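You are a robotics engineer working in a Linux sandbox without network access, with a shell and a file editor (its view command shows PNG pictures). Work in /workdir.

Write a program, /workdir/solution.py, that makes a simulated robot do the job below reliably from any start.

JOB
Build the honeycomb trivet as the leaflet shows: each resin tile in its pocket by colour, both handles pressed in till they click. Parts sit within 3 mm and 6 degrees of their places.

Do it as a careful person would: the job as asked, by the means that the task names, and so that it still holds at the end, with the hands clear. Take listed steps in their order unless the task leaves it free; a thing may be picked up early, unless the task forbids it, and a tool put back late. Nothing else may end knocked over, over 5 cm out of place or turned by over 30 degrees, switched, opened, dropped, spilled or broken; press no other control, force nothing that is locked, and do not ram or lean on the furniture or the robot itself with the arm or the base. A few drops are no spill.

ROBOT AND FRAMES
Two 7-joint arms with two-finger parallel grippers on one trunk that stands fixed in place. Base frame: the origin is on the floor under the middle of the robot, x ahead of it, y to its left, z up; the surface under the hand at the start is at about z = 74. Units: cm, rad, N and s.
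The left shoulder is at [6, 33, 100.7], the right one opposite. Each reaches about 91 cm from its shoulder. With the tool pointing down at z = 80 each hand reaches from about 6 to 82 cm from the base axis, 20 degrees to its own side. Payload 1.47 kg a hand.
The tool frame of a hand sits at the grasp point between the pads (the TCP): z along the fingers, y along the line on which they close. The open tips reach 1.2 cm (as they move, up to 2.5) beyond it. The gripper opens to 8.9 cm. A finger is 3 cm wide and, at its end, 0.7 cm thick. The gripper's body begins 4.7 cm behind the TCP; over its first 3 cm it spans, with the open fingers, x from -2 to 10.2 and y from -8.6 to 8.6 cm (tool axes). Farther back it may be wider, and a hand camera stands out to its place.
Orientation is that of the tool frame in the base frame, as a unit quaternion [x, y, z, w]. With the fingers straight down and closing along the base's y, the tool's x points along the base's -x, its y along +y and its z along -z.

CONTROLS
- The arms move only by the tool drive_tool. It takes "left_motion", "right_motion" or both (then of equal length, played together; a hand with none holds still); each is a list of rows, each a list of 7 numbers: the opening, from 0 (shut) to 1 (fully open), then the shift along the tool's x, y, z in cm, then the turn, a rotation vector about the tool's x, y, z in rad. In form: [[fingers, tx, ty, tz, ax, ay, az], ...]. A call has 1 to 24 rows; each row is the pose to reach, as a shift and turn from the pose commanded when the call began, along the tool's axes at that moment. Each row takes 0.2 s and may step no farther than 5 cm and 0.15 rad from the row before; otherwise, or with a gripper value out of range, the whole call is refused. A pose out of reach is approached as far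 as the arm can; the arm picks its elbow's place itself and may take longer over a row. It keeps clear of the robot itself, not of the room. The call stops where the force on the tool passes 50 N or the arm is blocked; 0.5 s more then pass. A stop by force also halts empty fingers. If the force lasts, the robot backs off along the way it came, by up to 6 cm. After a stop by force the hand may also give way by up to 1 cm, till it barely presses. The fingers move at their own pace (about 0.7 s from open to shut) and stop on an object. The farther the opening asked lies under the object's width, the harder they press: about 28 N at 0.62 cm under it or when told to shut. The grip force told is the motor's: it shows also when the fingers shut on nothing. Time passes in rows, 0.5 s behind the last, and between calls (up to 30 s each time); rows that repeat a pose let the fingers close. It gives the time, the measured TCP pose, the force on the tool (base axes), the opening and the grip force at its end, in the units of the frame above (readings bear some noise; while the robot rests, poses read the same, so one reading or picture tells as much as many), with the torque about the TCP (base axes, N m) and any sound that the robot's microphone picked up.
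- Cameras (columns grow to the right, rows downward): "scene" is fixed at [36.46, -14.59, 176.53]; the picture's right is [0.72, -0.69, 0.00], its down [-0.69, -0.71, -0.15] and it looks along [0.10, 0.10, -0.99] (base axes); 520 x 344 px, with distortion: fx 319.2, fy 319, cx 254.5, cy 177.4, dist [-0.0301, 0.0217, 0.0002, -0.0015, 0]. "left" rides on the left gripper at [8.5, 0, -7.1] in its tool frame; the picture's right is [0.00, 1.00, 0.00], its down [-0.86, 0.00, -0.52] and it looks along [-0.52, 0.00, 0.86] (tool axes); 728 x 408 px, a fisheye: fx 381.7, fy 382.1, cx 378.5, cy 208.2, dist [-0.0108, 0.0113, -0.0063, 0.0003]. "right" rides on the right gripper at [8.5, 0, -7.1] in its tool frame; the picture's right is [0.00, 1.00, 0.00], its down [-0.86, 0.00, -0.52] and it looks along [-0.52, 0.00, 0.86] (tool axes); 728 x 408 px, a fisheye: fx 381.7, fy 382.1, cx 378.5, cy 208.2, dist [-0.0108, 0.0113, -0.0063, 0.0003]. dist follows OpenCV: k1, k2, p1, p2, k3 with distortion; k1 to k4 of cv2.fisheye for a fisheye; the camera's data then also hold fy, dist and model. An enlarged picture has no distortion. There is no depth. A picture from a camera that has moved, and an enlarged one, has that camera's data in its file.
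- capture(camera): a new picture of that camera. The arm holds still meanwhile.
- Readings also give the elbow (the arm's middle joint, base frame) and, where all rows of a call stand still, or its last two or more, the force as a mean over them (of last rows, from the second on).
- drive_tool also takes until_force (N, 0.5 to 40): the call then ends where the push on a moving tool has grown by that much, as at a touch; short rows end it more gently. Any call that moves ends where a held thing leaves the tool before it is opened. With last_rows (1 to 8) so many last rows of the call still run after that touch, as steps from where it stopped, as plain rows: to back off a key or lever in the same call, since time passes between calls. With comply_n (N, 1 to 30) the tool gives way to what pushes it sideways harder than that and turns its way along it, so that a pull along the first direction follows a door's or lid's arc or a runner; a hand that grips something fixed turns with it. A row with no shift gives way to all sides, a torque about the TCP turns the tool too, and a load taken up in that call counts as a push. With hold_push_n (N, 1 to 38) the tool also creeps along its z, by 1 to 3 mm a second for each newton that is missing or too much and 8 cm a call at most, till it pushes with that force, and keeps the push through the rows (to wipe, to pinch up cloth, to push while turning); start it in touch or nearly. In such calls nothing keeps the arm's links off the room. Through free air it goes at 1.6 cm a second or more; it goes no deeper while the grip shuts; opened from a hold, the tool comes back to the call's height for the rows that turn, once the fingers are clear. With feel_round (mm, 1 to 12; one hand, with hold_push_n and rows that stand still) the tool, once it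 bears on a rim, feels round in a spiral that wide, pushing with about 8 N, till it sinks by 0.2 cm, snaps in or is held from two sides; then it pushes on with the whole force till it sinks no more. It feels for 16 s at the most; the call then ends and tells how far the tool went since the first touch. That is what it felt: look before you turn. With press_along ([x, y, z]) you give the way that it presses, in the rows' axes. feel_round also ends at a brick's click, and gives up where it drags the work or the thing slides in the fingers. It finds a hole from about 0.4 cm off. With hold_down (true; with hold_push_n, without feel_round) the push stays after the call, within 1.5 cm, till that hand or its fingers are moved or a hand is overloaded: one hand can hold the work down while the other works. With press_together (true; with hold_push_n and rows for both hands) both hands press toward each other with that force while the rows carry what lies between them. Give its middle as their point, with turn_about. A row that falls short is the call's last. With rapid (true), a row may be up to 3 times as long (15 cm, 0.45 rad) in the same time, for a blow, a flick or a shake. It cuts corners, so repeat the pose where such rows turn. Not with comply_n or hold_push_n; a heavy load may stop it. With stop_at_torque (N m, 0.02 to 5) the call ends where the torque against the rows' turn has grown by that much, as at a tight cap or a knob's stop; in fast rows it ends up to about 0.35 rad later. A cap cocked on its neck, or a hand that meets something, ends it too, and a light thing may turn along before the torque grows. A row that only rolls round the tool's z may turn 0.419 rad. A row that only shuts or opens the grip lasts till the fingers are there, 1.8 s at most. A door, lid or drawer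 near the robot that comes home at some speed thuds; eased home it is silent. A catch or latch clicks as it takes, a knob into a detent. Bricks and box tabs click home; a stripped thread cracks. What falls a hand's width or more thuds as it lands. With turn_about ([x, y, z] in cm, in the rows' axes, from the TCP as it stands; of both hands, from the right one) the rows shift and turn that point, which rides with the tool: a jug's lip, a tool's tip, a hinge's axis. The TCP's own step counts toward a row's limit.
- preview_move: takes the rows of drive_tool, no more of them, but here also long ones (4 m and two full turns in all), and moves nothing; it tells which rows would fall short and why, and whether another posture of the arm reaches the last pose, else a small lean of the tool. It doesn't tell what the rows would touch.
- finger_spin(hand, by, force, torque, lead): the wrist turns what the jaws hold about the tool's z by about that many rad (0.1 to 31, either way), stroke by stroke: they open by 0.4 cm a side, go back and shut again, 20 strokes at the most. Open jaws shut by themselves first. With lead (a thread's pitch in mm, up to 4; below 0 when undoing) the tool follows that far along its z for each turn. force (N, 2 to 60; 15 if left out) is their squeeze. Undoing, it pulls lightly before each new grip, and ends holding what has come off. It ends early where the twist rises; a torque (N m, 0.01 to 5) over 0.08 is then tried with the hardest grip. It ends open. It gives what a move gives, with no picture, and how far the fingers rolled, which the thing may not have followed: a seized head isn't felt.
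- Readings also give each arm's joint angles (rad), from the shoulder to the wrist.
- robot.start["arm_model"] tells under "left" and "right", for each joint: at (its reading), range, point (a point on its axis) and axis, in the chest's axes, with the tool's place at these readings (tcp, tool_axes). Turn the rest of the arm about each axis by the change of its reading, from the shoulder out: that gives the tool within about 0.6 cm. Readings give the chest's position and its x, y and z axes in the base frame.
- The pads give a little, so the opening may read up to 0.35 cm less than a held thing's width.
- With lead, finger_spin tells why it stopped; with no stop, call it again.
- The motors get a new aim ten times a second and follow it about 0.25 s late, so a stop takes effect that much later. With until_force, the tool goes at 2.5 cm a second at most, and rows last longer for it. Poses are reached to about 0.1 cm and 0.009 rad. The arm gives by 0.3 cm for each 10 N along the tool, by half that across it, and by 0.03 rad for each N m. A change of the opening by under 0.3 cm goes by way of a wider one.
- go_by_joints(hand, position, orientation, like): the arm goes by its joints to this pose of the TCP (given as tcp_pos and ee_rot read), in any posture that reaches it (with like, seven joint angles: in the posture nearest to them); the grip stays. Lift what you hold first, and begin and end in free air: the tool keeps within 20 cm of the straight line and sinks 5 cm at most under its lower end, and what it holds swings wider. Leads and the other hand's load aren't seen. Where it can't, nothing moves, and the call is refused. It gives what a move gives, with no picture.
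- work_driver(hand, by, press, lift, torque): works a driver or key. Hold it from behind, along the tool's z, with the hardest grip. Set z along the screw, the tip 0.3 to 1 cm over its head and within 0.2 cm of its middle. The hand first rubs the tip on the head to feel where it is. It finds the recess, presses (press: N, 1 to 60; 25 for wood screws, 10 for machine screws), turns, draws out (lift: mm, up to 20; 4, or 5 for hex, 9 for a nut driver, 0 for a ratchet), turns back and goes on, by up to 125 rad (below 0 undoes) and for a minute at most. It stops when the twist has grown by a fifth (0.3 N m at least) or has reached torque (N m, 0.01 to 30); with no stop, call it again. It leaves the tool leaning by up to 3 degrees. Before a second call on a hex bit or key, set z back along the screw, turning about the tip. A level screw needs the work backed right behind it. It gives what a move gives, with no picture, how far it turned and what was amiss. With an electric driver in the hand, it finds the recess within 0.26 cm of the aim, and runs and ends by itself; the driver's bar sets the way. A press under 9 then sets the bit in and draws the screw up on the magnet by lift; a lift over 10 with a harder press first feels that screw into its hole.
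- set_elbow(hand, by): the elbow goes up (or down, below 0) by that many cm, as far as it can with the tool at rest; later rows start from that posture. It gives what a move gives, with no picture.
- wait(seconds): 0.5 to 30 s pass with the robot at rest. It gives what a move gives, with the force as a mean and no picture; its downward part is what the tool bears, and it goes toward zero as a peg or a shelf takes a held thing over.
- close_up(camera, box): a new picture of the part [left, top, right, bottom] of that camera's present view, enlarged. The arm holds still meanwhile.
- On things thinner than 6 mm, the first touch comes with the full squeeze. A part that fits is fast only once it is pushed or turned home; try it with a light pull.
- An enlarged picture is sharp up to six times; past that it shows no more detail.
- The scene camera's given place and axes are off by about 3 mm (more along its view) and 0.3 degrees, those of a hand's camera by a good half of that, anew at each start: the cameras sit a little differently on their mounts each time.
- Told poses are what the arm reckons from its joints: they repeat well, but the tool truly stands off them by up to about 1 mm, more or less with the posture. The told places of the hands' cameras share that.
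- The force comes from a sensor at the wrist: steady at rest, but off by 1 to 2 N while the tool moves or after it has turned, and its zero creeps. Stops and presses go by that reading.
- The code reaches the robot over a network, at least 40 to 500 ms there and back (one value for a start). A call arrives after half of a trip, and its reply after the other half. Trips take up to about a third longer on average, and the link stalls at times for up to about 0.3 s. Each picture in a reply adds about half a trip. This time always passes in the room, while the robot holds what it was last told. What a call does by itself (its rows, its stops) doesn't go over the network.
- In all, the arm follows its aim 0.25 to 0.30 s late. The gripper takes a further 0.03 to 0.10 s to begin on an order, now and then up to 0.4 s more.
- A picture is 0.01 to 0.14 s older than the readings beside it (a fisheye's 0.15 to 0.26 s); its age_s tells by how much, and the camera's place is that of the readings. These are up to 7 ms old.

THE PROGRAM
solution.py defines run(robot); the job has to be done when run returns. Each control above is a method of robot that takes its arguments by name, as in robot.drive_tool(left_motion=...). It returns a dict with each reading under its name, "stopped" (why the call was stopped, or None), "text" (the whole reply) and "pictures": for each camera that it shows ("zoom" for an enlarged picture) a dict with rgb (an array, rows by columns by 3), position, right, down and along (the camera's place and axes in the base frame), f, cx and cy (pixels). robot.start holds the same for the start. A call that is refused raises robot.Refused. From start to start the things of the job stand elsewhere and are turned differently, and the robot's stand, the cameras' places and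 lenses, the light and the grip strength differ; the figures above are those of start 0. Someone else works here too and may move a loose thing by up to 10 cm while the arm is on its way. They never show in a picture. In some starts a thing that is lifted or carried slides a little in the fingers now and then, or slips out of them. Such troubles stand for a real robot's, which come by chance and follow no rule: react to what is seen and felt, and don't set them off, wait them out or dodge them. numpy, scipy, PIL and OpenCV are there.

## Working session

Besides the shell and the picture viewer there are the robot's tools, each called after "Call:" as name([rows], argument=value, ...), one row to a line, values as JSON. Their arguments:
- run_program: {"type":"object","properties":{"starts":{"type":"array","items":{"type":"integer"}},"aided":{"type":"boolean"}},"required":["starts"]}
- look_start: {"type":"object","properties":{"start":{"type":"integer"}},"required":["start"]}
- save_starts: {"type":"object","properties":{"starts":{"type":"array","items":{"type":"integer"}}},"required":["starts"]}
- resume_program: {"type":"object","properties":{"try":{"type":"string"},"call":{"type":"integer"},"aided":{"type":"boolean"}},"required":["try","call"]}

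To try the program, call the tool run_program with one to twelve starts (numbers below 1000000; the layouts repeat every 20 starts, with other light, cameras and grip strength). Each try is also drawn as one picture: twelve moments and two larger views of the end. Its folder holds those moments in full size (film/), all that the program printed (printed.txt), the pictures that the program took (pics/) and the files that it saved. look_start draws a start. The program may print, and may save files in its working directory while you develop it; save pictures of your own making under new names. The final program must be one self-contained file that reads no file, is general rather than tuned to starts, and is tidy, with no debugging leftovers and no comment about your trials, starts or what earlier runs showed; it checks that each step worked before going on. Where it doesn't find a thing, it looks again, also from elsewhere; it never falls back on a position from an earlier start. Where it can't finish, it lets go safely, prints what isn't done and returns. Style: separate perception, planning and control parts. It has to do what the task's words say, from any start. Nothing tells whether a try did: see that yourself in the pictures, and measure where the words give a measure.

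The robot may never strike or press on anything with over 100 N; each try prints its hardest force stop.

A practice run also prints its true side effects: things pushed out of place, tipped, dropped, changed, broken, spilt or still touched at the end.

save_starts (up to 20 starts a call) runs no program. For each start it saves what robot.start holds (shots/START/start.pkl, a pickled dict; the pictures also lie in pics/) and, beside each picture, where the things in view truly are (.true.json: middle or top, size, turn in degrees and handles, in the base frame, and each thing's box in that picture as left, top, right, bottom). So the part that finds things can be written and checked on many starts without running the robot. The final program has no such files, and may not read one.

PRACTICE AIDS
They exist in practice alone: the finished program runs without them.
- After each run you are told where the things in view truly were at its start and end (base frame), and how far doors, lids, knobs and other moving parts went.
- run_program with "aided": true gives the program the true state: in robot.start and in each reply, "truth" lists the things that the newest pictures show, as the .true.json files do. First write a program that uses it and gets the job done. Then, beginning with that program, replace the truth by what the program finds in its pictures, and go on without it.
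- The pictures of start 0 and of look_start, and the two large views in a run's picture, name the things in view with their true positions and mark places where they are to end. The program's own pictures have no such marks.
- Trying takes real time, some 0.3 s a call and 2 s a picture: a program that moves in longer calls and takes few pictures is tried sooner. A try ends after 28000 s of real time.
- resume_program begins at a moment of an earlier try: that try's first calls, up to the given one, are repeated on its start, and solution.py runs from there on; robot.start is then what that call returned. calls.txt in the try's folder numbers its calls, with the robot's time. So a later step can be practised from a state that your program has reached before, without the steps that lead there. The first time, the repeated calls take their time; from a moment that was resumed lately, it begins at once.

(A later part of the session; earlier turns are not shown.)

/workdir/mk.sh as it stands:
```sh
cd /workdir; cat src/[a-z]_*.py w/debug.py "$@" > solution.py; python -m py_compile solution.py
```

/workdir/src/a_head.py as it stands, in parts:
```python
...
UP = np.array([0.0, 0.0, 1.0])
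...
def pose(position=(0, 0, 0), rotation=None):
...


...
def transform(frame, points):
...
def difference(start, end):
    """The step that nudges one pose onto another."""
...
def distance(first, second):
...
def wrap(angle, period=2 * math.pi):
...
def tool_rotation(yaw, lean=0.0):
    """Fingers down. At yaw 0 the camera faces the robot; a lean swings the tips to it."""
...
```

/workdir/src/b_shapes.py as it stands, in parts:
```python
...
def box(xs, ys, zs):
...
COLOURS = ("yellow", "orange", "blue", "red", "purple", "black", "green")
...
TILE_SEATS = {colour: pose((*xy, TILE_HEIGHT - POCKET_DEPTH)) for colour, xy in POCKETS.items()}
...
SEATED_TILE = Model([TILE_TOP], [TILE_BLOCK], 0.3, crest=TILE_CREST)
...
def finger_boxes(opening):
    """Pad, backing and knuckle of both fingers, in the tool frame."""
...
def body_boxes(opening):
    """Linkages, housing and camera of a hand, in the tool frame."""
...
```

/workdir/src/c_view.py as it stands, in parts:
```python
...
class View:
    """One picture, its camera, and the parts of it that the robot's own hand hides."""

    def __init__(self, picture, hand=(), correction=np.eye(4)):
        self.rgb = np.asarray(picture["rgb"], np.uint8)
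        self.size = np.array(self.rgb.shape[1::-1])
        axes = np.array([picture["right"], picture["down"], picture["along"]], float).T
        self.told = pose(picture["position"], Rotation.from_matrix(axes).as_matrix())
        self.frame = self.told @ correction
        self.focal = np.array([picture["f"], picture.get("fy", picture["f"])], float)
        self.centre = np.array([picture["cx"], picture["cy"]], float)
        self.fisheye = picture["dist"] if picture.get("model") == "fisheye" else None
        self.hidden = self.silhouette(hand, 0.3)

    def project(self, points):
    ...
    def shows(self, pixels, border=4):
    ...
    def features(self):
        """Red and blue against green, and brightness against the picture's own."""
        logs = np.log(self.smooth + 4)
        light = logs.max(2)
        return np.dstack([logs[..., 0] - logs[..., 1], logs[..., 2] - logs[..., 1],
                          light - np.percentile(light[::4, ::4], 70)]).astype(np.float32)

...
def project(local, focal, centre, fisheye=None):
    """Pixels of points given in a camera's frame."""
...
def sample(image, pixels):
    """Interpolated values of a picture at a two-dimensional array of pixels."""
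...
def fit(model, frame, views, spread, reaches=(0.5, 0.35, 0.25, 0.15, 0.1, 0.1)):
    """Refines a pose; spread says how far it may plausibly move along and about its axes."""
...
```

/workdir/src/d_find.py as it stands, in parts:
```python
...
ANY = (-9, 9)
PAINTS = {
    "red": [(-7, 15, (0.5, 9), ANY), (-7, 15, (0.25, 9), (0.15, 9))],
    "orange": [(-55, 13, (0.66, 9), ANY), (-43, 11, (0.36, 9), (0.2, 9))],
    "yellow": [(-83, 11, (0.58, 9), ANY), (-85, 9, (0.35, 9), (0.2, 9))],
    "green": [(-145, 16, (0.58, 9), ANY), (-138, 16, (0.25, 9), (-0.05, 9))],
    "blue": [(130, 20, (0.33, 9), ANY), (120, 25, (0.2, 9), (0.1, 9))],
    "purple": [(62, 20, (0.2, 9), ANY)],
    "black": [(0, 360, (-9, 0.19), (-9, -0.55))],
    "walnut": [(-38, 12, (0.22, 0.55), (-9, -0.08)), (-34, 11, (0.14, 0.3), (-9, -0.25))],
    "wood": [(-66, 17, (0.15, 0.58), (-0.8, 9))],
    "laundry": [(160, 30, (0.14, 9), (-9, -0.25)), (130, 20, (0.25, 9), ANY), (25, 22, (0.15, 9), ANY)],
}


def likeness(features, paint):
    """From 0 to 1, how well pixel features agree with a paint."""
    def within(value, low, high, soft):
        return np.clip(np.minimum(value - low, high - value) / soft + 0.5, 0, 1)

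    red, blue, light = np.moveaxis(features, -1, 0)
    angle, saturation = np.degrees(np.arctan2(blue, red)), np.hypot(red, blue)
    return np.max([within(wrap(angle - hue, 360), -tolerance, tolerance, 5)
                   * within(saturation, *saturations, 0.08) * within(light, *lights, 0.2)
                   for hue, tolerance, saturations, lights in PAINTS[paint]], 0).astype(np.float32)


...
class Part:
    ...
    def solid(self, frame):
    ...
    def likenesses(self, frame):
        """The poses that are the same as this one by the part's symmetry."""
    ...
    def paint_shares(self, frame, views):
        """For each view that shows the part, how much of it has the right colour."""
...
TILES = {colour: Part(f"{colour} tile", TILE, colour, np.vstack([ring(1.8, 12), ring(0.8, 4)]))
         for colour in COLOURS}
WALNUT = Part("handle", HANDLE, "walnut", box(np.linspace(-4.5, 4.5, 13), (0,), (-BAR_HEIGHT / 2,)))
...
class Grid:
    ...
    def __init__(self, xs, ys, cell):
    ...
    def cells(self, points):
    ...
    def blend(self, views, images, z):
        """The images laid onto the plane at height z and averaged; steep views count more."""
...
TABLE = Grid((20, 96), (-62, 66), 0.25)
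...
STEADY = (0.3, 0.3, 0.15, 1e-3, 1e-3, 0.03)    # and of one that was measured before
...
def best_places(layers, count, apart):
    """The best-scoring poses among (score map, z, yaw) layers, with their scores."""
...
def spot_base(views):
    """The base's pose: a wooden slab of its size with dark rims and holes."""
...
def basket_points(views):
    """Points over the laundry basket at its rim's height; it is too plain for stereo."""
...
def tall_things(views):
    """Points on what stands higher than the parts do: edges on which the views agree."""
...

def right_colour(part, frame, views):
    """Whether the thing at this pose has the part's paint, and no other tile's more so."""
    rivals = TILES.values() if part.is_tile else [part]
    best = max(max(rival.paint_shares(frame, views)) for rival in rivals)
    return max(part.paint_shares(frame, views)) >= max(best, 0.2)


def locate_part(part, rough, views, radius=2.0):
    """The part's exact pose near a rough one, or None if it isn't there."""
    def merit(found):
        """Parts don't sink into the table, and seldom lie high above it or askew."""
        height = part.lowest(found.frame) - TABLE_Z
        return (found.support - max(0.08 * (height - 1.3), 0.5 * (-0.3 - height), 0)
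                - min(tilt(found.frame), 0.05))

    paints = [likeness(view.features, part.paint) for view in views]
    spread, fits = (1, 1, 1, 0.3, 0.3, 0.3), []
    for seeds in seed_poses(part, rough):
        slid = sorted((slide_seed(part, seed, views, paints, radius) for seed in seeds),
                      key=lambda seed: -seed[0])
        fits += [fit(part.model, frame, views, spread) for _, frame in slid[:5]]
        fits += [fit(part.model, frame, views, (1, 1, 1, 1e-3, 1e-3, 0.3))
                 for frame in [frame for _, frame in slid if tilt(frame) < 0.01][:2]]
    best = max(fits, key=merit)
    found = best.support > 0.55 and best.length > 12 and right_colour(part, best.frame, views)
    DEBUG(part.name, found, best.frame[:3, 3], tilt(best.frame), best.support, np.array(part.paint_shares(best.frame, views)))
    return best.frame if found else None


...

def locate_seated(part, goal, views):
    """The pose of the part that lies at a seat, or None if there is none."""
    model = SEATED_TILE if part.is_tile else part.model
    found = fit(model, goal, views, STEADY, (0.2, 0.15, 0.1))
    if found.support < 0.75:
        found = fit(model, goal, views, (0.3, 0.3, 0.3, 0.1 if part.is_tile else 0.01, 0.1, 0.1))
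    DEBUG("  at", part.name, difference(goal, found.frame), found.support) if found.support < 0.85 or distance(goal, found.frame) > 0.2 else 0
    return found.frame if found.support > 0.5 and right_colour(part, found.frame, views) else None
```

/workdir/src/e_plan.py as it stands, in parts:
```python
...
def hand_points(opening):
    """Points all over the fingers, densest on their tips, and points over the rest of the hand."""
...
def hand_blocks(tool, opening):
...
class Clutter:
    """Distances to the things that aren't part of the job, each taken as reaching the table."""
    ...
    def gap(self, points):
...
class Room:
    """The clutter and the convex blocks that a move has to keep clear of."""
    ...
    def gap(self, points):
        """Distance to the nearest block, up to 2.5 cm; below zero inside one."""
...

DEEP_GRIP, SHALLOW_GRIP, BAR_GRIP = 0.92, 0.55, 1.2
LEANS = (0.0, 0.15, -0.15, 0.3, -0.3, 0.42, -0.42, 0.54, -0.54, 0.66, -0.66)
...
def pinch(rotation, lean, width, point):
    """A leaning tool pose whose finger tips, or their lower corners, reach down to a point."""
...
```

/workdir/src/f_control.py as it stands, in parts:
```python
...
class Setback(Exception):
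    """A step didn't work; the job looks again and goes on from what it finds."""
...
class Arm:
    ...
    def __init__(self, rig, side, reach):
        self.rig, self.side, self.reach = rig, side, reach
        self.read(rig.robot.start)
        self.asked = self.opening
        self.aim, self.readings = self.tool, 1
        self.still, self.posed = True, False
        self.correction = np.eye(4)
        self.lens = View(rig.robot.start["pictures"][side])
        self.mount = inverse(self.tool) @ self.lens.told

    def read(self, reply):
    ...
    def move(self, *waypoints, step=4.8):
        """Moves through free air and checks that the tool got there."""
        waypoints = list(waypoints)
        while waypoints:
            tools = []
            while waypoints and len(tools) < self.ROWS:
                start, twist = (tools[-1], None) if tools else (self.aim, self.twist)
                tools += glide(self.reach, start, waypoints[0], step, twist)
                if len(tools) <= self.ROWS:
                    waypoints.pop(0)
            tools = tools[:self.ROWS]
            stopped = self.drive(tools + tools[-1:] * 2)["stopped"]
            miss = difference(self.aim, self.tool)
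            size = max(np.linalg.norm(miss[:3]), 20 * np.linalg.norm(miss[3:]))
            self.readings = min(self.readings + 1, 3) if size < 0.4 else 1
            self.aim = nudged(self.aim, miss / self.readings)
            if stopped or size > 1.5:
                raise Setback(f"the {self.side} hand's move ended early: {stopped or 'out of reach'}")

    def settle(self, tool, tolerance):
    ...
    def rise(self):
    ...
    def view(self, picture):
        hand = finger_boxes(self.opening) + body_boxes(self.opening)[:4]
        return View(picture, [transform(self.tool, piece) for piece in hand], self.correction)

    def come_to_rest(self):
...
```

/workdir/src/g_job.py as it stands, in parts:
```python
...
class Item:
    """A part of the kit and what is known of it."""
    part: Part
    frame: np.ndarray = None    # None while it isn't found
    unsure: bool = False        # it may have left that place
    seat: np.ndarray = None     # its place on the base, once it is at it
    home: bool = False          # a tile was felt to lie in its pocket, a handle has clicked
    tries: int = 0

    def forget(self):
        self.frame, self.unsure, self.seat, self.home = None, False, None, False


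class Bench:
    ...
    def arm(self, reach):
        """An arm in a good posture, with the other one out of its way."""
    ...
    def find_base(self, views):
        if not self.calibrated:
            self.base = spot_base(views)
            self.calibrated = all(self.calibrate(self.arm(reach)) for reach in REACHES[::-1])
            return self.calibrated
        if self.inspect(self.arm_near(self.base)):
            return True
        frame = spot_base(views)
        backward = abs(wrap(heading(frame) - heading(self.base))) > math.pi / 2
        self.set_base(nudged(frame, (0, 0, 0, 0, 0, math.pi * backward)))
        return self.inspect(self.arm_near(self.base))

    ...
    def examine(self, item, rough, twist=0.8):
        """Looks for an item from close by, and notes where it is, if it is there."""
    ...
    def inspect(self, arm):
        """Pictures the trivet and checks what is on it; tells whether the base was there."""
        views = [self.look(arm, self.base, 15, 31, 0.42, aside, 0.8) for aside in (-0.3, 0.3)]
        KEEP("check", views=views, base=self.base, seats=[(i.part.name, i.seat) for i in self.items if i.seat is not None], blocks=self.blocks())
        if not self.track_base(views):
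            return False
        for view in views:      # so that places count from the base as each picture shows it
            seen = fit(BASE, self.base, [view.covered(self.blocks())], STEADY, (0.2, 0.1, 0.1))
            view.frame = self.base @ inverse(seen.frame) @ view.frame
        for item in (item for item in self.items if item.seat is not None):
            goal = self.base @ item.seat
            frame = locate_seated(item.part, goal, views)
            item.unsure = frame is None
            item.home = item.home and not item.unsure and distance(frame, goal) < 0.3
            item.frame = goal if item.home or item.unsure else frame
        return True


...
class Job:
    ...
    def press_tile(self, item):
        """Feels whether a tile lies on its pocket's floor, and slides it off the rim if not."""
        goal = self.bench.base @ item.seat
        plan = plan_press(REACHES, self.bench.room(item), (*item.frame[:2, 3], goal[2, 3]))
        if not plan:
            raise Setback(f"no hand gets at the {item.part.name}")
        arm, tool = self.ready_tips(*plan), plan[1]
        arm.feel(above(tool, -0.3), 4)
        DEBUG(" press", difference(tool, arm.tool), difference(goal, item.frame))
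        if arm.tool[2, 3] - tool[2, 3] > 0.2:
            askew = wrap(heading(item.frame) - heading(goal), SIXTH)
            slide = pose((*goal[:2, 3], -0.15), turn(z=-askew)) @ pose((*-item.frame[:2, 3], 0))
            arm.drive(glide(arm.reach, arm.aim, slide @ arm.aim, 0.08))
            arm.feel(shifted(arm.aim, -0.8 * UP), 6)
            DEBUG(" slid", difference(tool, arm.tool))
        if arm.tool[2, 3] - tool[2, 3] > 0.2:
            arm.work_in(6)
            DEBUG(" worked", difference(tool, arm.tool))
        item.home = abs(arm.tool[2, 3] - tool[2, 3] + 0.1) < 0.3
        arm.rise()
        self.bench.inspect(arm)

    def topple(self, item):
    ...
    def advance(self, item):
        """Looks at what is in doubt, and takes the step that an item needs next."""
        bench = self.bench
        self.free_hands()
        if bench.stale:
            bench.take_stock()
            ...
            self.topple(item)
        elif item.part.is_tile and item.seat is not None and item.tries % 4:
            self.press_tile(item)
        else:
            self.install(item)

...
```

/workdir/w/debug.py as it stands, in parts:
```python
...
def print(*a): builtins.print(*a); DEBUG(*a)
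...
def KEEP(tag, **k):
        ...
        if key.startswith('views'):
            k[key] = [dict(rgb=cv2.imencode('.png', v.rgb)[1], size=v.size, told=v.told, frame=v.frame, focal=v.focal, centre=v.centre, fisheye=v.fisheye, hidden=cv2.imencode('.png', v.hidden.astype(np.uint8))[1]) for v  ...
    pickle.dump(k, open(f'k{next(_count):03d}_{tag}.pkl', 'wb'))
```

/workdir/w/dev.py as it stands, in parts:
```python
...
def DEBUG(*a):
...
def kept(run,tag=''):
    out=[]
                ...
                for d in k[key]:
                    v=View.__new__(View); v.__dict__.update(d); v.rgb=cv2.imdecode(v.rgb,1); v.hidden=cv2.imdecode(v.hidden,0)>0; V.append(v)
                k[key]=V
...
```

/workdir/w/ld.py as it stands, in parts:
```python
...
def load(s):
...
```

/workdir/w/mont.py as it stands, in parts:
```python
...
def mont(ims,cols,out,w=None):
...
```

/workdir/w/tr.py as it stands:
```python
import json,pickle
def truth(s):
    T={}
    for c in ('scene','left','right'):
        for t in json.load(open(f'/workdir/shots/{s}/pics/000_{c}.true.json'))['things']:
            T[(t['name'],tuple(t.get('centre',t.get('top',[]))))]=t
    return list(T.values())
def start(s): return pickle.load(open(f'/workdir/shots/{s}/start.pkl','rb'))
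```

View /workdir/w/m.png

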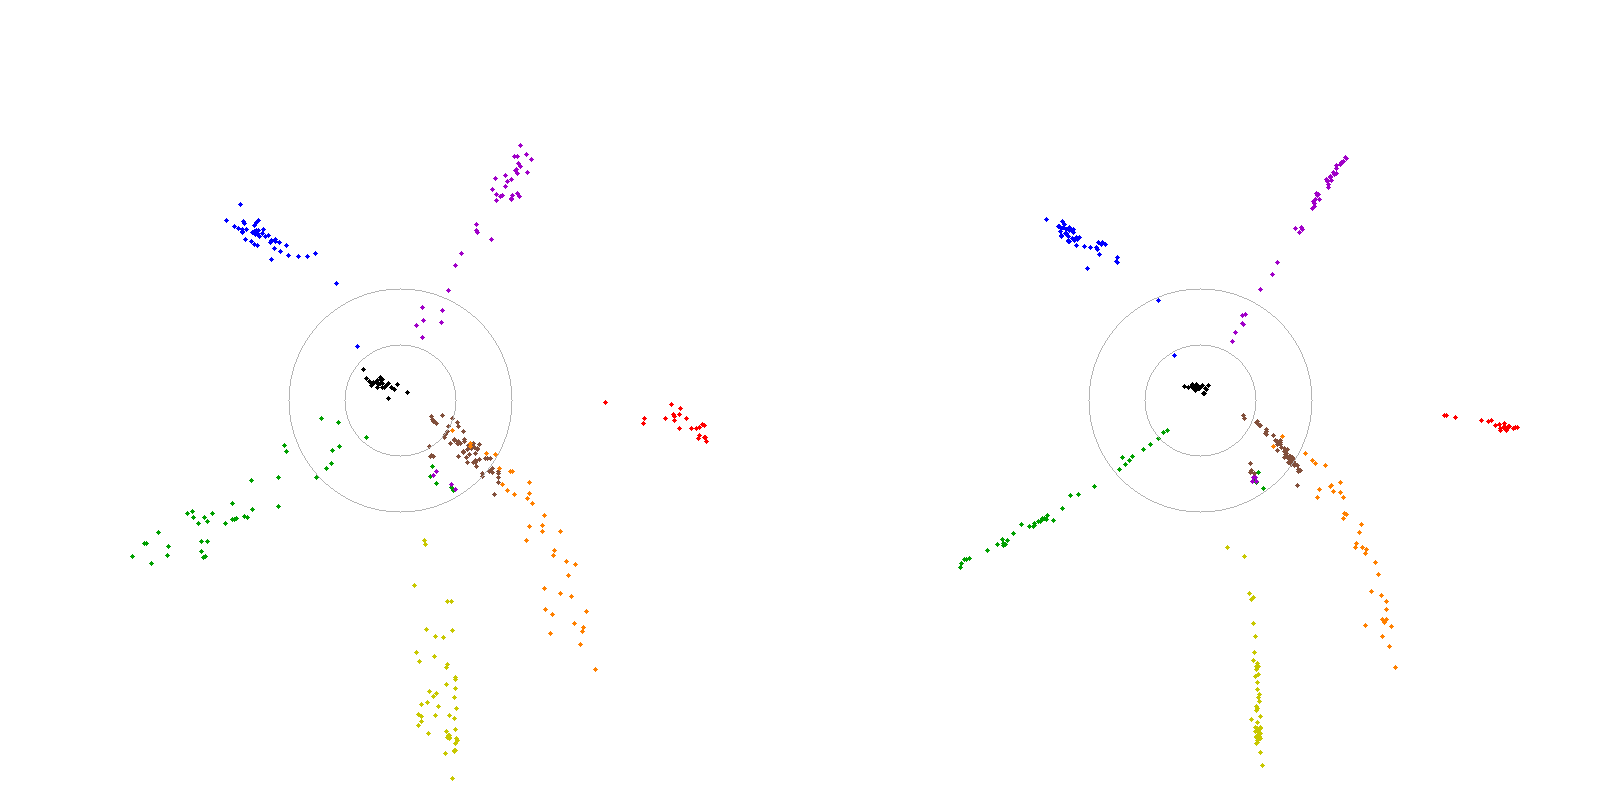

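```bash
cd /workdir; python - <<'E'
p='src/c_view.py'; s=open(p).read()
s=s.replace("def __init__(self, picture, hand=(), correction=np.eye(4)):","def __init__(self, picture, hand=(), correction=np.eye(4), cast=(0.0, 0.0)):")
s=s.replace('''        self.size = np.array(self.rgb.shape[1::-1])
''','''        self.size, self.cast = np.array(self.rgb.shape[1::-1]), cast
''')
s=s.replace('''        """Red and blue against green, and brightness against the picture's own."""
        logs = np.log(self.smooth + 4)
        light = logs.max(2)
        return np.dstack([logs[..., 0] - logs[..., 1], logs[..., 2] - logs[..., 1],
''','''        """Red and blue against green, less the camera's cast, and relative brightness."""
        logs = np.log(self.smooth + 4)
        light = logs.max(2)
        return np.dstack([logs[..., ::2] - logs[..., 1:2] - self.cast,
''')
open(p,'w').write(s)
p='src/d_find.py'; s=open(p).read()
s=s.replace('''def likeness(features, paint):''','''def colour_cast(view):
    """The tint that a camera gives to the grey table top."""
    features = view.features[::4, ::4][~view.hidden[::4, ::4]]
    tints, cast = features[features[:, 2] > -0.5, :2] + view.cast, np.zeros(2)
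    for share in (50, 35, 25):
        gaps = np.linalg.norm(tints - cast, axis=1)
        cast = np.median(tints[gaps <= np.percentile(gaps, share)], 0)
    return cast


def likeness(features, paint):''')
open(p,'w').write(s)
p='src/f_control.py'; s=open(p).read()
s=s.replace('''        self.correction = np.eye(4)
''','''        self.correction, self.cast = np.eye(4), None
''')
s=s.replace('''        hand = finger_boxes(self.opening) + body_boxes(self.opening)[:4]
        return View(picture, [transform(self.tool, piece) for piece in hand], self.correction)
''','''        hand = hand_blocks(self.tool, self.opening)[:10]
        if self.cast is None:
            self.cast = colour_cast(View(picture, hand))
        return View(picture, hand, self.correction, self.cast)
''')
open(p,'w').write(s)
p='w/debug.py'; s=open(p).read()
s=s.replace("size=v.size,","size=v.size, cast=v.cast,")
open(p,'w').write(s)
p='w/dev.py'; s=open(p).read()
s=s.replace("v.hidden=cv2.imdecode(v.hidden,0)>0;","v.hidden=cv2.imdecode(v.hidden,0)>0; v.cast=d.get('cast',(0,0));")
s+='''
def balanced(V):
    n=len(V)//2
    for h in (V[:n],V[n:]):
        c=colour_cast(h[0])
        for v in h: v.cast=c; v.__dict__.pop('features',None)
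    return V
'''
open(p,'w').write(s)
E
cd w; cat > t17.py <<'E'
from dev import *
D={k:[np.r_[d[:2]-d[3:],d[2]] for d in v] for k,v in pickle.load(open('col.pkl','rb')).items()}
for r in sorted(glob.glob('/workdir/runs/01[23]*')):
    r=r.split('/')[-1]; s=int(r.split('start')[1])%20
    V=balanced(kept(r,'survey')[0]['views']); print(r[4:],V[0].cast.round(2),V[6].cast.round(2),end=' ')
    b=kept(r,'check')[0]['base'] if kept(r,'check') else kept(r,'cal')[1]['base']
    h=[k['frame'] for k in kept(r,'exam')[:10] if k['part']=='handle' and k['frame'] is not None and k['frame'][1,3]<0][0][:3,3]
    P=dict(wood=transform(b,box((-11,-9,9,11),(-7,-6,0,6,7),(0,))),mat=box((h[0]-27,),(h[1]+15,h[1]+20),(74,)),shirt=box((h[0]-2,h[0]),(h[1]+70,h[1]+73),(77,)),
      basket=box((h[0]+1,h[0]+7),(h[1]-6.8,),(77,80)),pink=box((h[0]+3,),(h[1]-16,h[1]-18),(77.5,)),bluecloth=box((h[0]+12,),(h[1]-16,h[1]-18),(77.5,)))
    for n,pts in P.items():
        for v in V:
            px=v.project(pts)
            if v.shows(px).all() and np.linalg.norm(v.frame[:2,3]-pts.mean(0)[:2])<30: D.setdefault(n,[]).append(np.median(sample(v.features,px[None])[0],0))
print()
for n,d in D.items():
    d=np.array(d); m=np.degrees(np.arctan2(np.median(d[:,1]),np.median(d[:,0]))); hue=m+wrap(np.degrees(np.arctan2(d[:,1],d[:,0]))-m,360); sat=np.hypot(d[:,0],d[:,1])
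    q=[0,10,50,90,100]; print(n,len(d),np.percentile(hue,q).round(),np.percentile(sat,q).round(2),np.percentile(d[:,2],q).round(2))
    if n in('orange','yellow','green'): o=sat.argsort()[:16:2]; print('   ',[(int(hue[i]),round(float(sat[i]),2),round(float(d[i,2]),2)) for i in o])
E
OMP_NUM_THREADS=1 python t17.py
```

```text
start12 [-0.04 -0.  ] [-0.03  0.02] start19 [-0.01 -0.02] [-0.06  0.02] start7 [-0.14  0.05] [-0.08  0.  ] start102 [-0.01  0.01] [-0.06  0.03] start105 [ 0.   -0.04] [-0.04 -0.05] start106 [-0.15  0.05] [-0.05 -0.01] start107 [-0.01 -0.02] [-0.09  0.02] start111 [-0.11  0.02] [-0.07  0.02] start113 [-0.07  0.06] [-0.08  0.06] start116 [-0.   -0.01] [-0.01  0.02] start118 [-0.03 -0.  ] [-0.07 -0.01] 
walnut 66 [-55. -35. -33. -24. -20.] [0.16 0.25 0.36 0.42 0.46] [-1.04 -0.79 -0.45 -0.21  0.37]
orange 38 [-54. -51. -41. -29. -24.] [0.31 0.47 0.75 1.04 1.18] [0.   0.12 0.26 0.36 0.4 ]
    [(-32, 0.31, 0.33), (-27, 0.42, 0.4), (-28, 0.47, 0.37), (-36, 0.53, 0.3), (-32, 0.56, 0.24), (-34, 0.58, 0.35), (-33, 0.6, 0.18), (-38, 0.66, 0.36)]
red 22 [-6. -6. -5. -4. -4.] [0.88 0.93 1.09 1.12 1.14] [-0.34 -0.18 -0.01  0.13  0.2 ]
yellow 49 [-81. -80. -79. -77. -74.] [0.54 0.8  1.13 1.23 1.32] [0.04 0.15 0.23 0.34 0.44]
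    [(-79, 0.54, 0.36), (-75, 0.71, 0.3), (-75, 0.73, 0.17), (-76, 0.87, 0.19), (-77, 0.92, 0.05), (-77, 0.96, 0.34), (-78, 0.97, 0.34), (-77, 1.0, 0.17)]
green 45 [-146. -145. -143.  -88.  -51.] [0.16 0.29 0.7  0.97 1.04] [-0.31 -0.17 -0.07  0.16  0.33]
    [(-137, 0.16, 0.17), (-137, 0.2, 0.13), (-138, 0.27, -0.06), (-50, 0.33, 0.26), (-55, 0.34, 0.33), (-139, 0.35, 0.07), (-55, 0.36, 0.15), (-54, 0.39, 0.27)]
purple 43 [-57.  59.  60.  61.  63.] [0.24 0.34 0.83 0.98 1.01] [-0.38 -0.22  0.05  0.2   0.43]
black 27 [ 58.  62. 102. 122. 140.] [0.03 0.04 0.05 0.06 0.07] [-1.41 -1.32 -0.97 -0.76 -0.59]
blue 44 [113. 121. 128. 130. 130.] [0.18 0.6  0.73 0.79 0.85] [-0.14 -0.02  0.14  0.28  0.37]
wood 28 [-60. -58. -57. -54. -52.] [0.27 0.29 0.34 0.36 0.38] [0.13 0.15 0.23 0.34 0.39]
mat 37 [-237. -154. -153. -151. -151.] [0.14 0.33 0.35 0.37 0.37] [-0.64 -0.47 -0.22 -0.15 -0.11]
shirt 20 [-33. -33. -32. -30. -28.] [0.66 0.68 0.73 0.75 0.76] [-0.39 -0.32 -0.02  0.07  0.08]
basket 22 [128. 143. 159. 163. 166.] [0.08 0.14 0.16 0.24 0.26] [-1.07 -0.98 -0.75 -0.41 -0.28]
pink 12 [22. 23. 23. 25. 25.] [0.55 0.57 0.62 0.64 0.66] [-0.37 -0.19 -0.01  0.1   0.11]
bluecloth 7 [139. 139. 142. 142. 143.] [0.73 0.74 0.81 0.91 0.91] [-0.94 -0.93 -0.53 -0.08 -0.08]
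```

```bash
cd /workdir; python - <<'E'
p='src/d_find.py'; s=open(p).read()
a=s.index('PAINTS = {'); b=s.index('def colour_cast')
s=s[:a]+'''PAINTS = {
    "red": [(-5, 11, (0.5, 9), ANY), (-4, 11, (0.22, 9), (0.15, 9))],
    "orange": [(-48, 11, (0.7, 9), ANY), (-36, 11, (0.44, 9), (0.15, 9)), (-29, 11, (0.25, 9), (0.22, 9))],
    "yellow": [(-78, 9, (0.52, 9), ANY), (-78, 8, (0.28, 9), (0.2, 9))],
    "green": [(-143, 12, (0.5, 9), ANY), (-137, 10, (0.13, 9), (-0.1, 9))],
    "blue": [(127, 11, (0.35, 9), ANY), (118, 16, (0.15, 9), (0.1, 9))],
    "purple": [(60, 15, (0.16, 9), ANY)],
    "black": [(0, 360, (-9, 0.12), (-9, -0.5))],
    "walnut": [(-30, 14, (0.14, 0.56), (-9, -0.03))],
    "wood": [(-57, 13, (0.14, 0.6), (-0.8, 9))],
    "laundry": [(155, 32, (0.08, 9), (-9, -0.25)), (140, 15, (0.25, 9), ANY), (23, 15, (0.15, 9), ANY)],
}


'''+s[b:]
s=s.replace("within(saturation, *saturations, 0.08)","within(saturation, *saturations, 0.06)")
a=s.index('def right_colour'); b=s.index('def locate_part')
s=s[:a]+'''def right_colour(part, frame, views):
    """Whether a tile at this pose has its paint, and no other's more so; a handle's shape tells."""
    if not part.is_tile:
        return True
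    best = max(max(rival.paint_shares(frame, views)) for rival in TILES.values())
    return max(part.paint_shares(frame, views)) >= max(best, 0.2)


'''+s[b:]
a=s.index('def locate_seated')
s=s[:a]+'''def looks_seated(part, goal, views):
    """Whether the outline of such a part shows at a seat."""
    found = fit(SEATED_TILE if part.is_tile else part.model, goal, views, STEADY, (0.2, 0.15, 0.1))
    DEBUG("  at", part.name, difference(goal, found.frame), found.support) if found.support < 0.72 or distance(goal, found.frame) > 0.2 else 0
    return found.support > 0.5 and distance(found.frame, goal) < 0.3
'''
open(p,'w').write(s)

p='src/g_job.py'; s=open(p).read()
a=s.index('            goal = self.base @ item.seat\n            frame = locate_seated'); b=s.index('        return True\n\n\n@context')
s=s[:a]+'''            goal = self.base @ item.seat
            if looks_seated(item.part, goal, views) and (item.home or right_colour(item.part, goal, views)):
                item.frame, item.unsure = goal, False
            else:
                item.home, item.unsure = False, True
'''+s[b:]
s=s.replace('''    tries: int = 0

    def forget''','''    stuck: bool = False         # it hangs on its pocket's rim in spite of pressing
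    tries: int = 0

    def forget''')
s=s.replace('''        item.home = abs(arm.tool[2, 3] - tool[2, 3] + 0.1) < 0.3
        arm.rise()
        self.bench.inspect(arm)
''','''        on_floor = -0.45 < arm.tool[2, 3] - tool[2, 3] < 0.15
        arm.rise()
        item.home, item.stuck = on_floor, not on_floor
        if on_floor:
            self.bench.inspect(arm)
        else:
            self.bench.examine(item, goal)
''')
s=s.replace("if arm.tool[2, 3] - tool[2, 3] > 0.2:","if arm.tool[2, 3] - tool[2, 3] > 0.15:")
s=s.replace('''        elif item.part.is_tile and item.seat is not None and item.tries % 4:
            self.press_tile(item)
        else:
''','''        elif item.part.is_tile and item.seat is not None and not item.stuck:
            self.press_tile(item)
        else:
            item.stuck = False
''')
open(p,'w').write(s)
p='src/e_plan.py'; s=open(p).read()
s=s.replace("DEEP_GRIP, SHALLOW_GRIP, BAR_GRIP = 0.92, 0.55, 1.2","DEEP_GRIP, SHALLOW_GRIP, BAR_GRIP = 1.05, 0.55, 1.2")
open(p,'w').write(s)
E
cd w; cat > t18.py <<'E'
from dev import *
ims=[]
for r in sorted(glob.glob('/workdir/runs/'+sys.argv[1])):
    r=r.split('/')[-1]
    V=balanced(kept(r,'survey')[0]['views']); T=truth(int(r.split('start')[1])%20)
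    b=spot_base(V); c=kept(r,'cal')[1]['base']; out=[]
    for p in list(TILES.values())+[WALNUT]:
        pl=best_places((tile_layers if p.is_tile else handle_layers)(p,V),3 if p.is_tile else 5,4)
        ts=[k['frame'] for k in kept(r,'exam')[:10] if k['part']==p.name and k['frame'] is not None]
        good=[min(np.linalg.norm((f-t)[:2,3]) for t in ts)<3 for sc,f in pl]
        out.append(p.paint[:3]+' '+','.join(f"{sc:.2f}" for (sc,f),g in zip(pl,good) if g)+'/%.2f'%max(sc for (sc,f),g in zip(pl,good) if not g))
    print(r[9:],round(distance(b,c),2),' '.join(out))
    P=np.vstack([basket_points(V)[::3],tall_things(V)])
    im=np.dstack([TABLE.blend(V,[v.rgb[...,k].astype(np.float32) for v in V],76) for k in (2,1,0)]).astype(np.uint8).copy()
    for p,r,c in zip(P,*TABLE.cells(P)): im[r:r+1,c:c+1]=cv2.applyColorMap(np.uint8([[(p[2]-79)*16]]),cv2.COLORMAP_JET)[0,0]
    ims.append(im[::-1,::-1])
mont(ims,4,'m.png',420)
E
OMP_NUM_THREADS=1 python t18.py '01[23]*'
cat > t19.py <<'E'
from dev import *
import dev
base=pose((55,0,76.6)); 
for depth in (0.92,1.05,1.15):
  for n,c in enumerate(COLOURS[1:6],1):
    room=Room(Clutter(np.zeros((0,3))),[b for k in COLOURS[:n] for b in TILES[k].solid(base@TILE_SEATS[k])])
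    out=[]
    for lean in (0,0.3,0.54):
        tool=pinch(tool_rotation(math.pi/2),lean,4.8,-UP*depth)
        out.append(max(room.gap(transform(f@tool,hand_points(5.4)[0])) for f in TILES[c].likenesses(base@TILE_SEATS[c])))
    print(depth,c,np.round(out,2),end=' | ')
  print()
E
OMP_NUM_THREADS=1 python t19.py
```

```text
12 0.33 yel 0.97/0.35 ora 0.89/0.17 blu 0.89/0.87 red 0.95/0.33 pur 0.88/0.29 bla 0.87/0.61 gre 0.79/0.27 wal 0.92,0.80/0.53
19 0.57 yel 0.98/0.37 ora 0.90/0.17 blu 0.90/0.88 red 0.96/0.34 pur 0.93/0.31 bla 0.88/0.56 gre 0.80/0.29 wal 0.89,0.85/0.49
7 0.35 yel 0.98/0.40 ora 0.88/0.17 blu 0.92/0.67 red 0.95/0.35 pur 0.96/0.32 bla 0.89/0.68 gre 0.76/0.30 wal 0.93/0.84
102 0.19 yel 0.98/0.42 ora 0.79/0.21 blu 0.83/0.68 red 0.96/0.37 pur 0.97/0.35 bla 0.92/0.68 gre 0.94/0.34 wal 0.96,0.79/0.31
105 0.48 yel 0.98/0.43 ora 0.95/0.18 blu 0.91/0.68 red 0.96/0.44 pur 0.97/0.37 bla 0.91/0.67 gre 0.92/0.32 wal 0.97,0.91/0.33
106 0.16 yel 0.99/0.43 ora 0.65/0.16 blu 0.92/0.68 red 0.96/0.41 pur 0.97/0.36 bla 0.91/0.68 gre 0.88/0.34 wal 0.94,0.90/0.42
107 0.38 yel 0.98/0.40 ora 0.92/0.16 blu 0.91/0.73 red 0.96/0.35 pur 0.96/0.31 bla 0.90/0.70 gre 0.78/0.30 wal 0.92,0.83/0.28
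111 0.19 yel 0.98/0.36 ora 0.75/0.24 blu 0.88/0.71 red 0.95/0.37 pur 0.96/0.31 bla 0.89/0.65 gre 0.94/0.29 wal 0.96,0.83/0.30
113 0.39 yel 0.96/0.41 ora 0.78/0.17 blu 0.91/0.67 red 0.95/0.38 pur 0.96/0.35 bla 0.63/0.67 gre 0.88/0.31 wal 0.96,0.96/0.35
116 0.34 yel 0.94/0.45 ora 0.94/0.18 blu 0.92/0.70 red 0.96/0.40 pur 0.99/0.37 bla 0.91/0.67 gre 0.92/0.33 wal 0.95,0.94/0.35
118 0.49 yel 0.98/0.45 ora 0.97/0.20 blu 0.94/0.86 red 0.96/0.41 pur 0.99/0.39 bla 0.93/0.58 gre 0.91/0.35 wal 0.97,0.96/0.54
0.92 orange [0.41 0.64 0.77] | 0.92 blue [0.41 0.64 0.77] | 0.92 red [0.41 0.64 0.77] | 0.92 purple [0.41 0.64 0.77] | 0.92 black [0.41 0.64 0.77] | 
1.05 orange [0.41 0.64 0.75] | 1.05 blue [0.41 0.64 0.75] | 1.05 red [0.41 0.64 0.75] | 1.05 purple [0.41 0.64 0.75] | 1.05 black [0.41 0.64 0.75] | 
1.15 orange [0.41 0.64 0.65] | 1.15 blue [0.41 0.64 0.65] | 1.15 red [0.41 0.64 0.65] | 1.15 purple [0.41 0.64 0.65] | 1.15 black [0.41 0.64 0.65] | 
```

View /workdir/w/m.png

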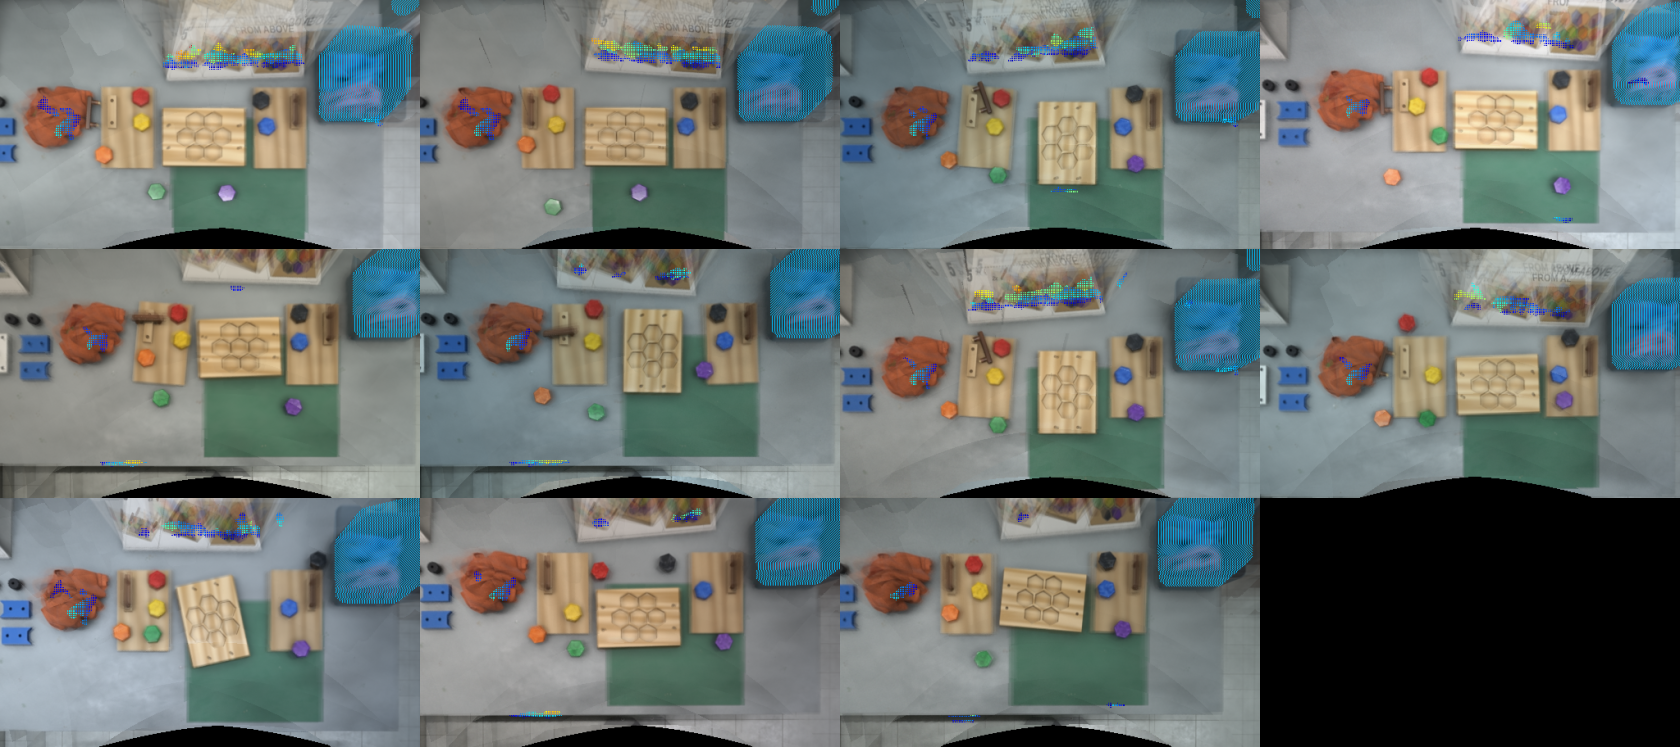

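```bash
cd /workdir; python - <<'E'
p='src/f_control.py'; s=open(p).read()
s=s.replace('''            if stopped or size > 1.5:
                raise Setback(f"the {self.side} hand's move ended early: {stopped or 'out of reach'}")
''','''            if stopped or size > 1.5:
                raise Setback(stopped.split(";")[0] if stopped else f"the {self.side} hand fell short")
''')
open(p,'w').write(s)
E
sh mk.sh
```

```text
(no output)
```

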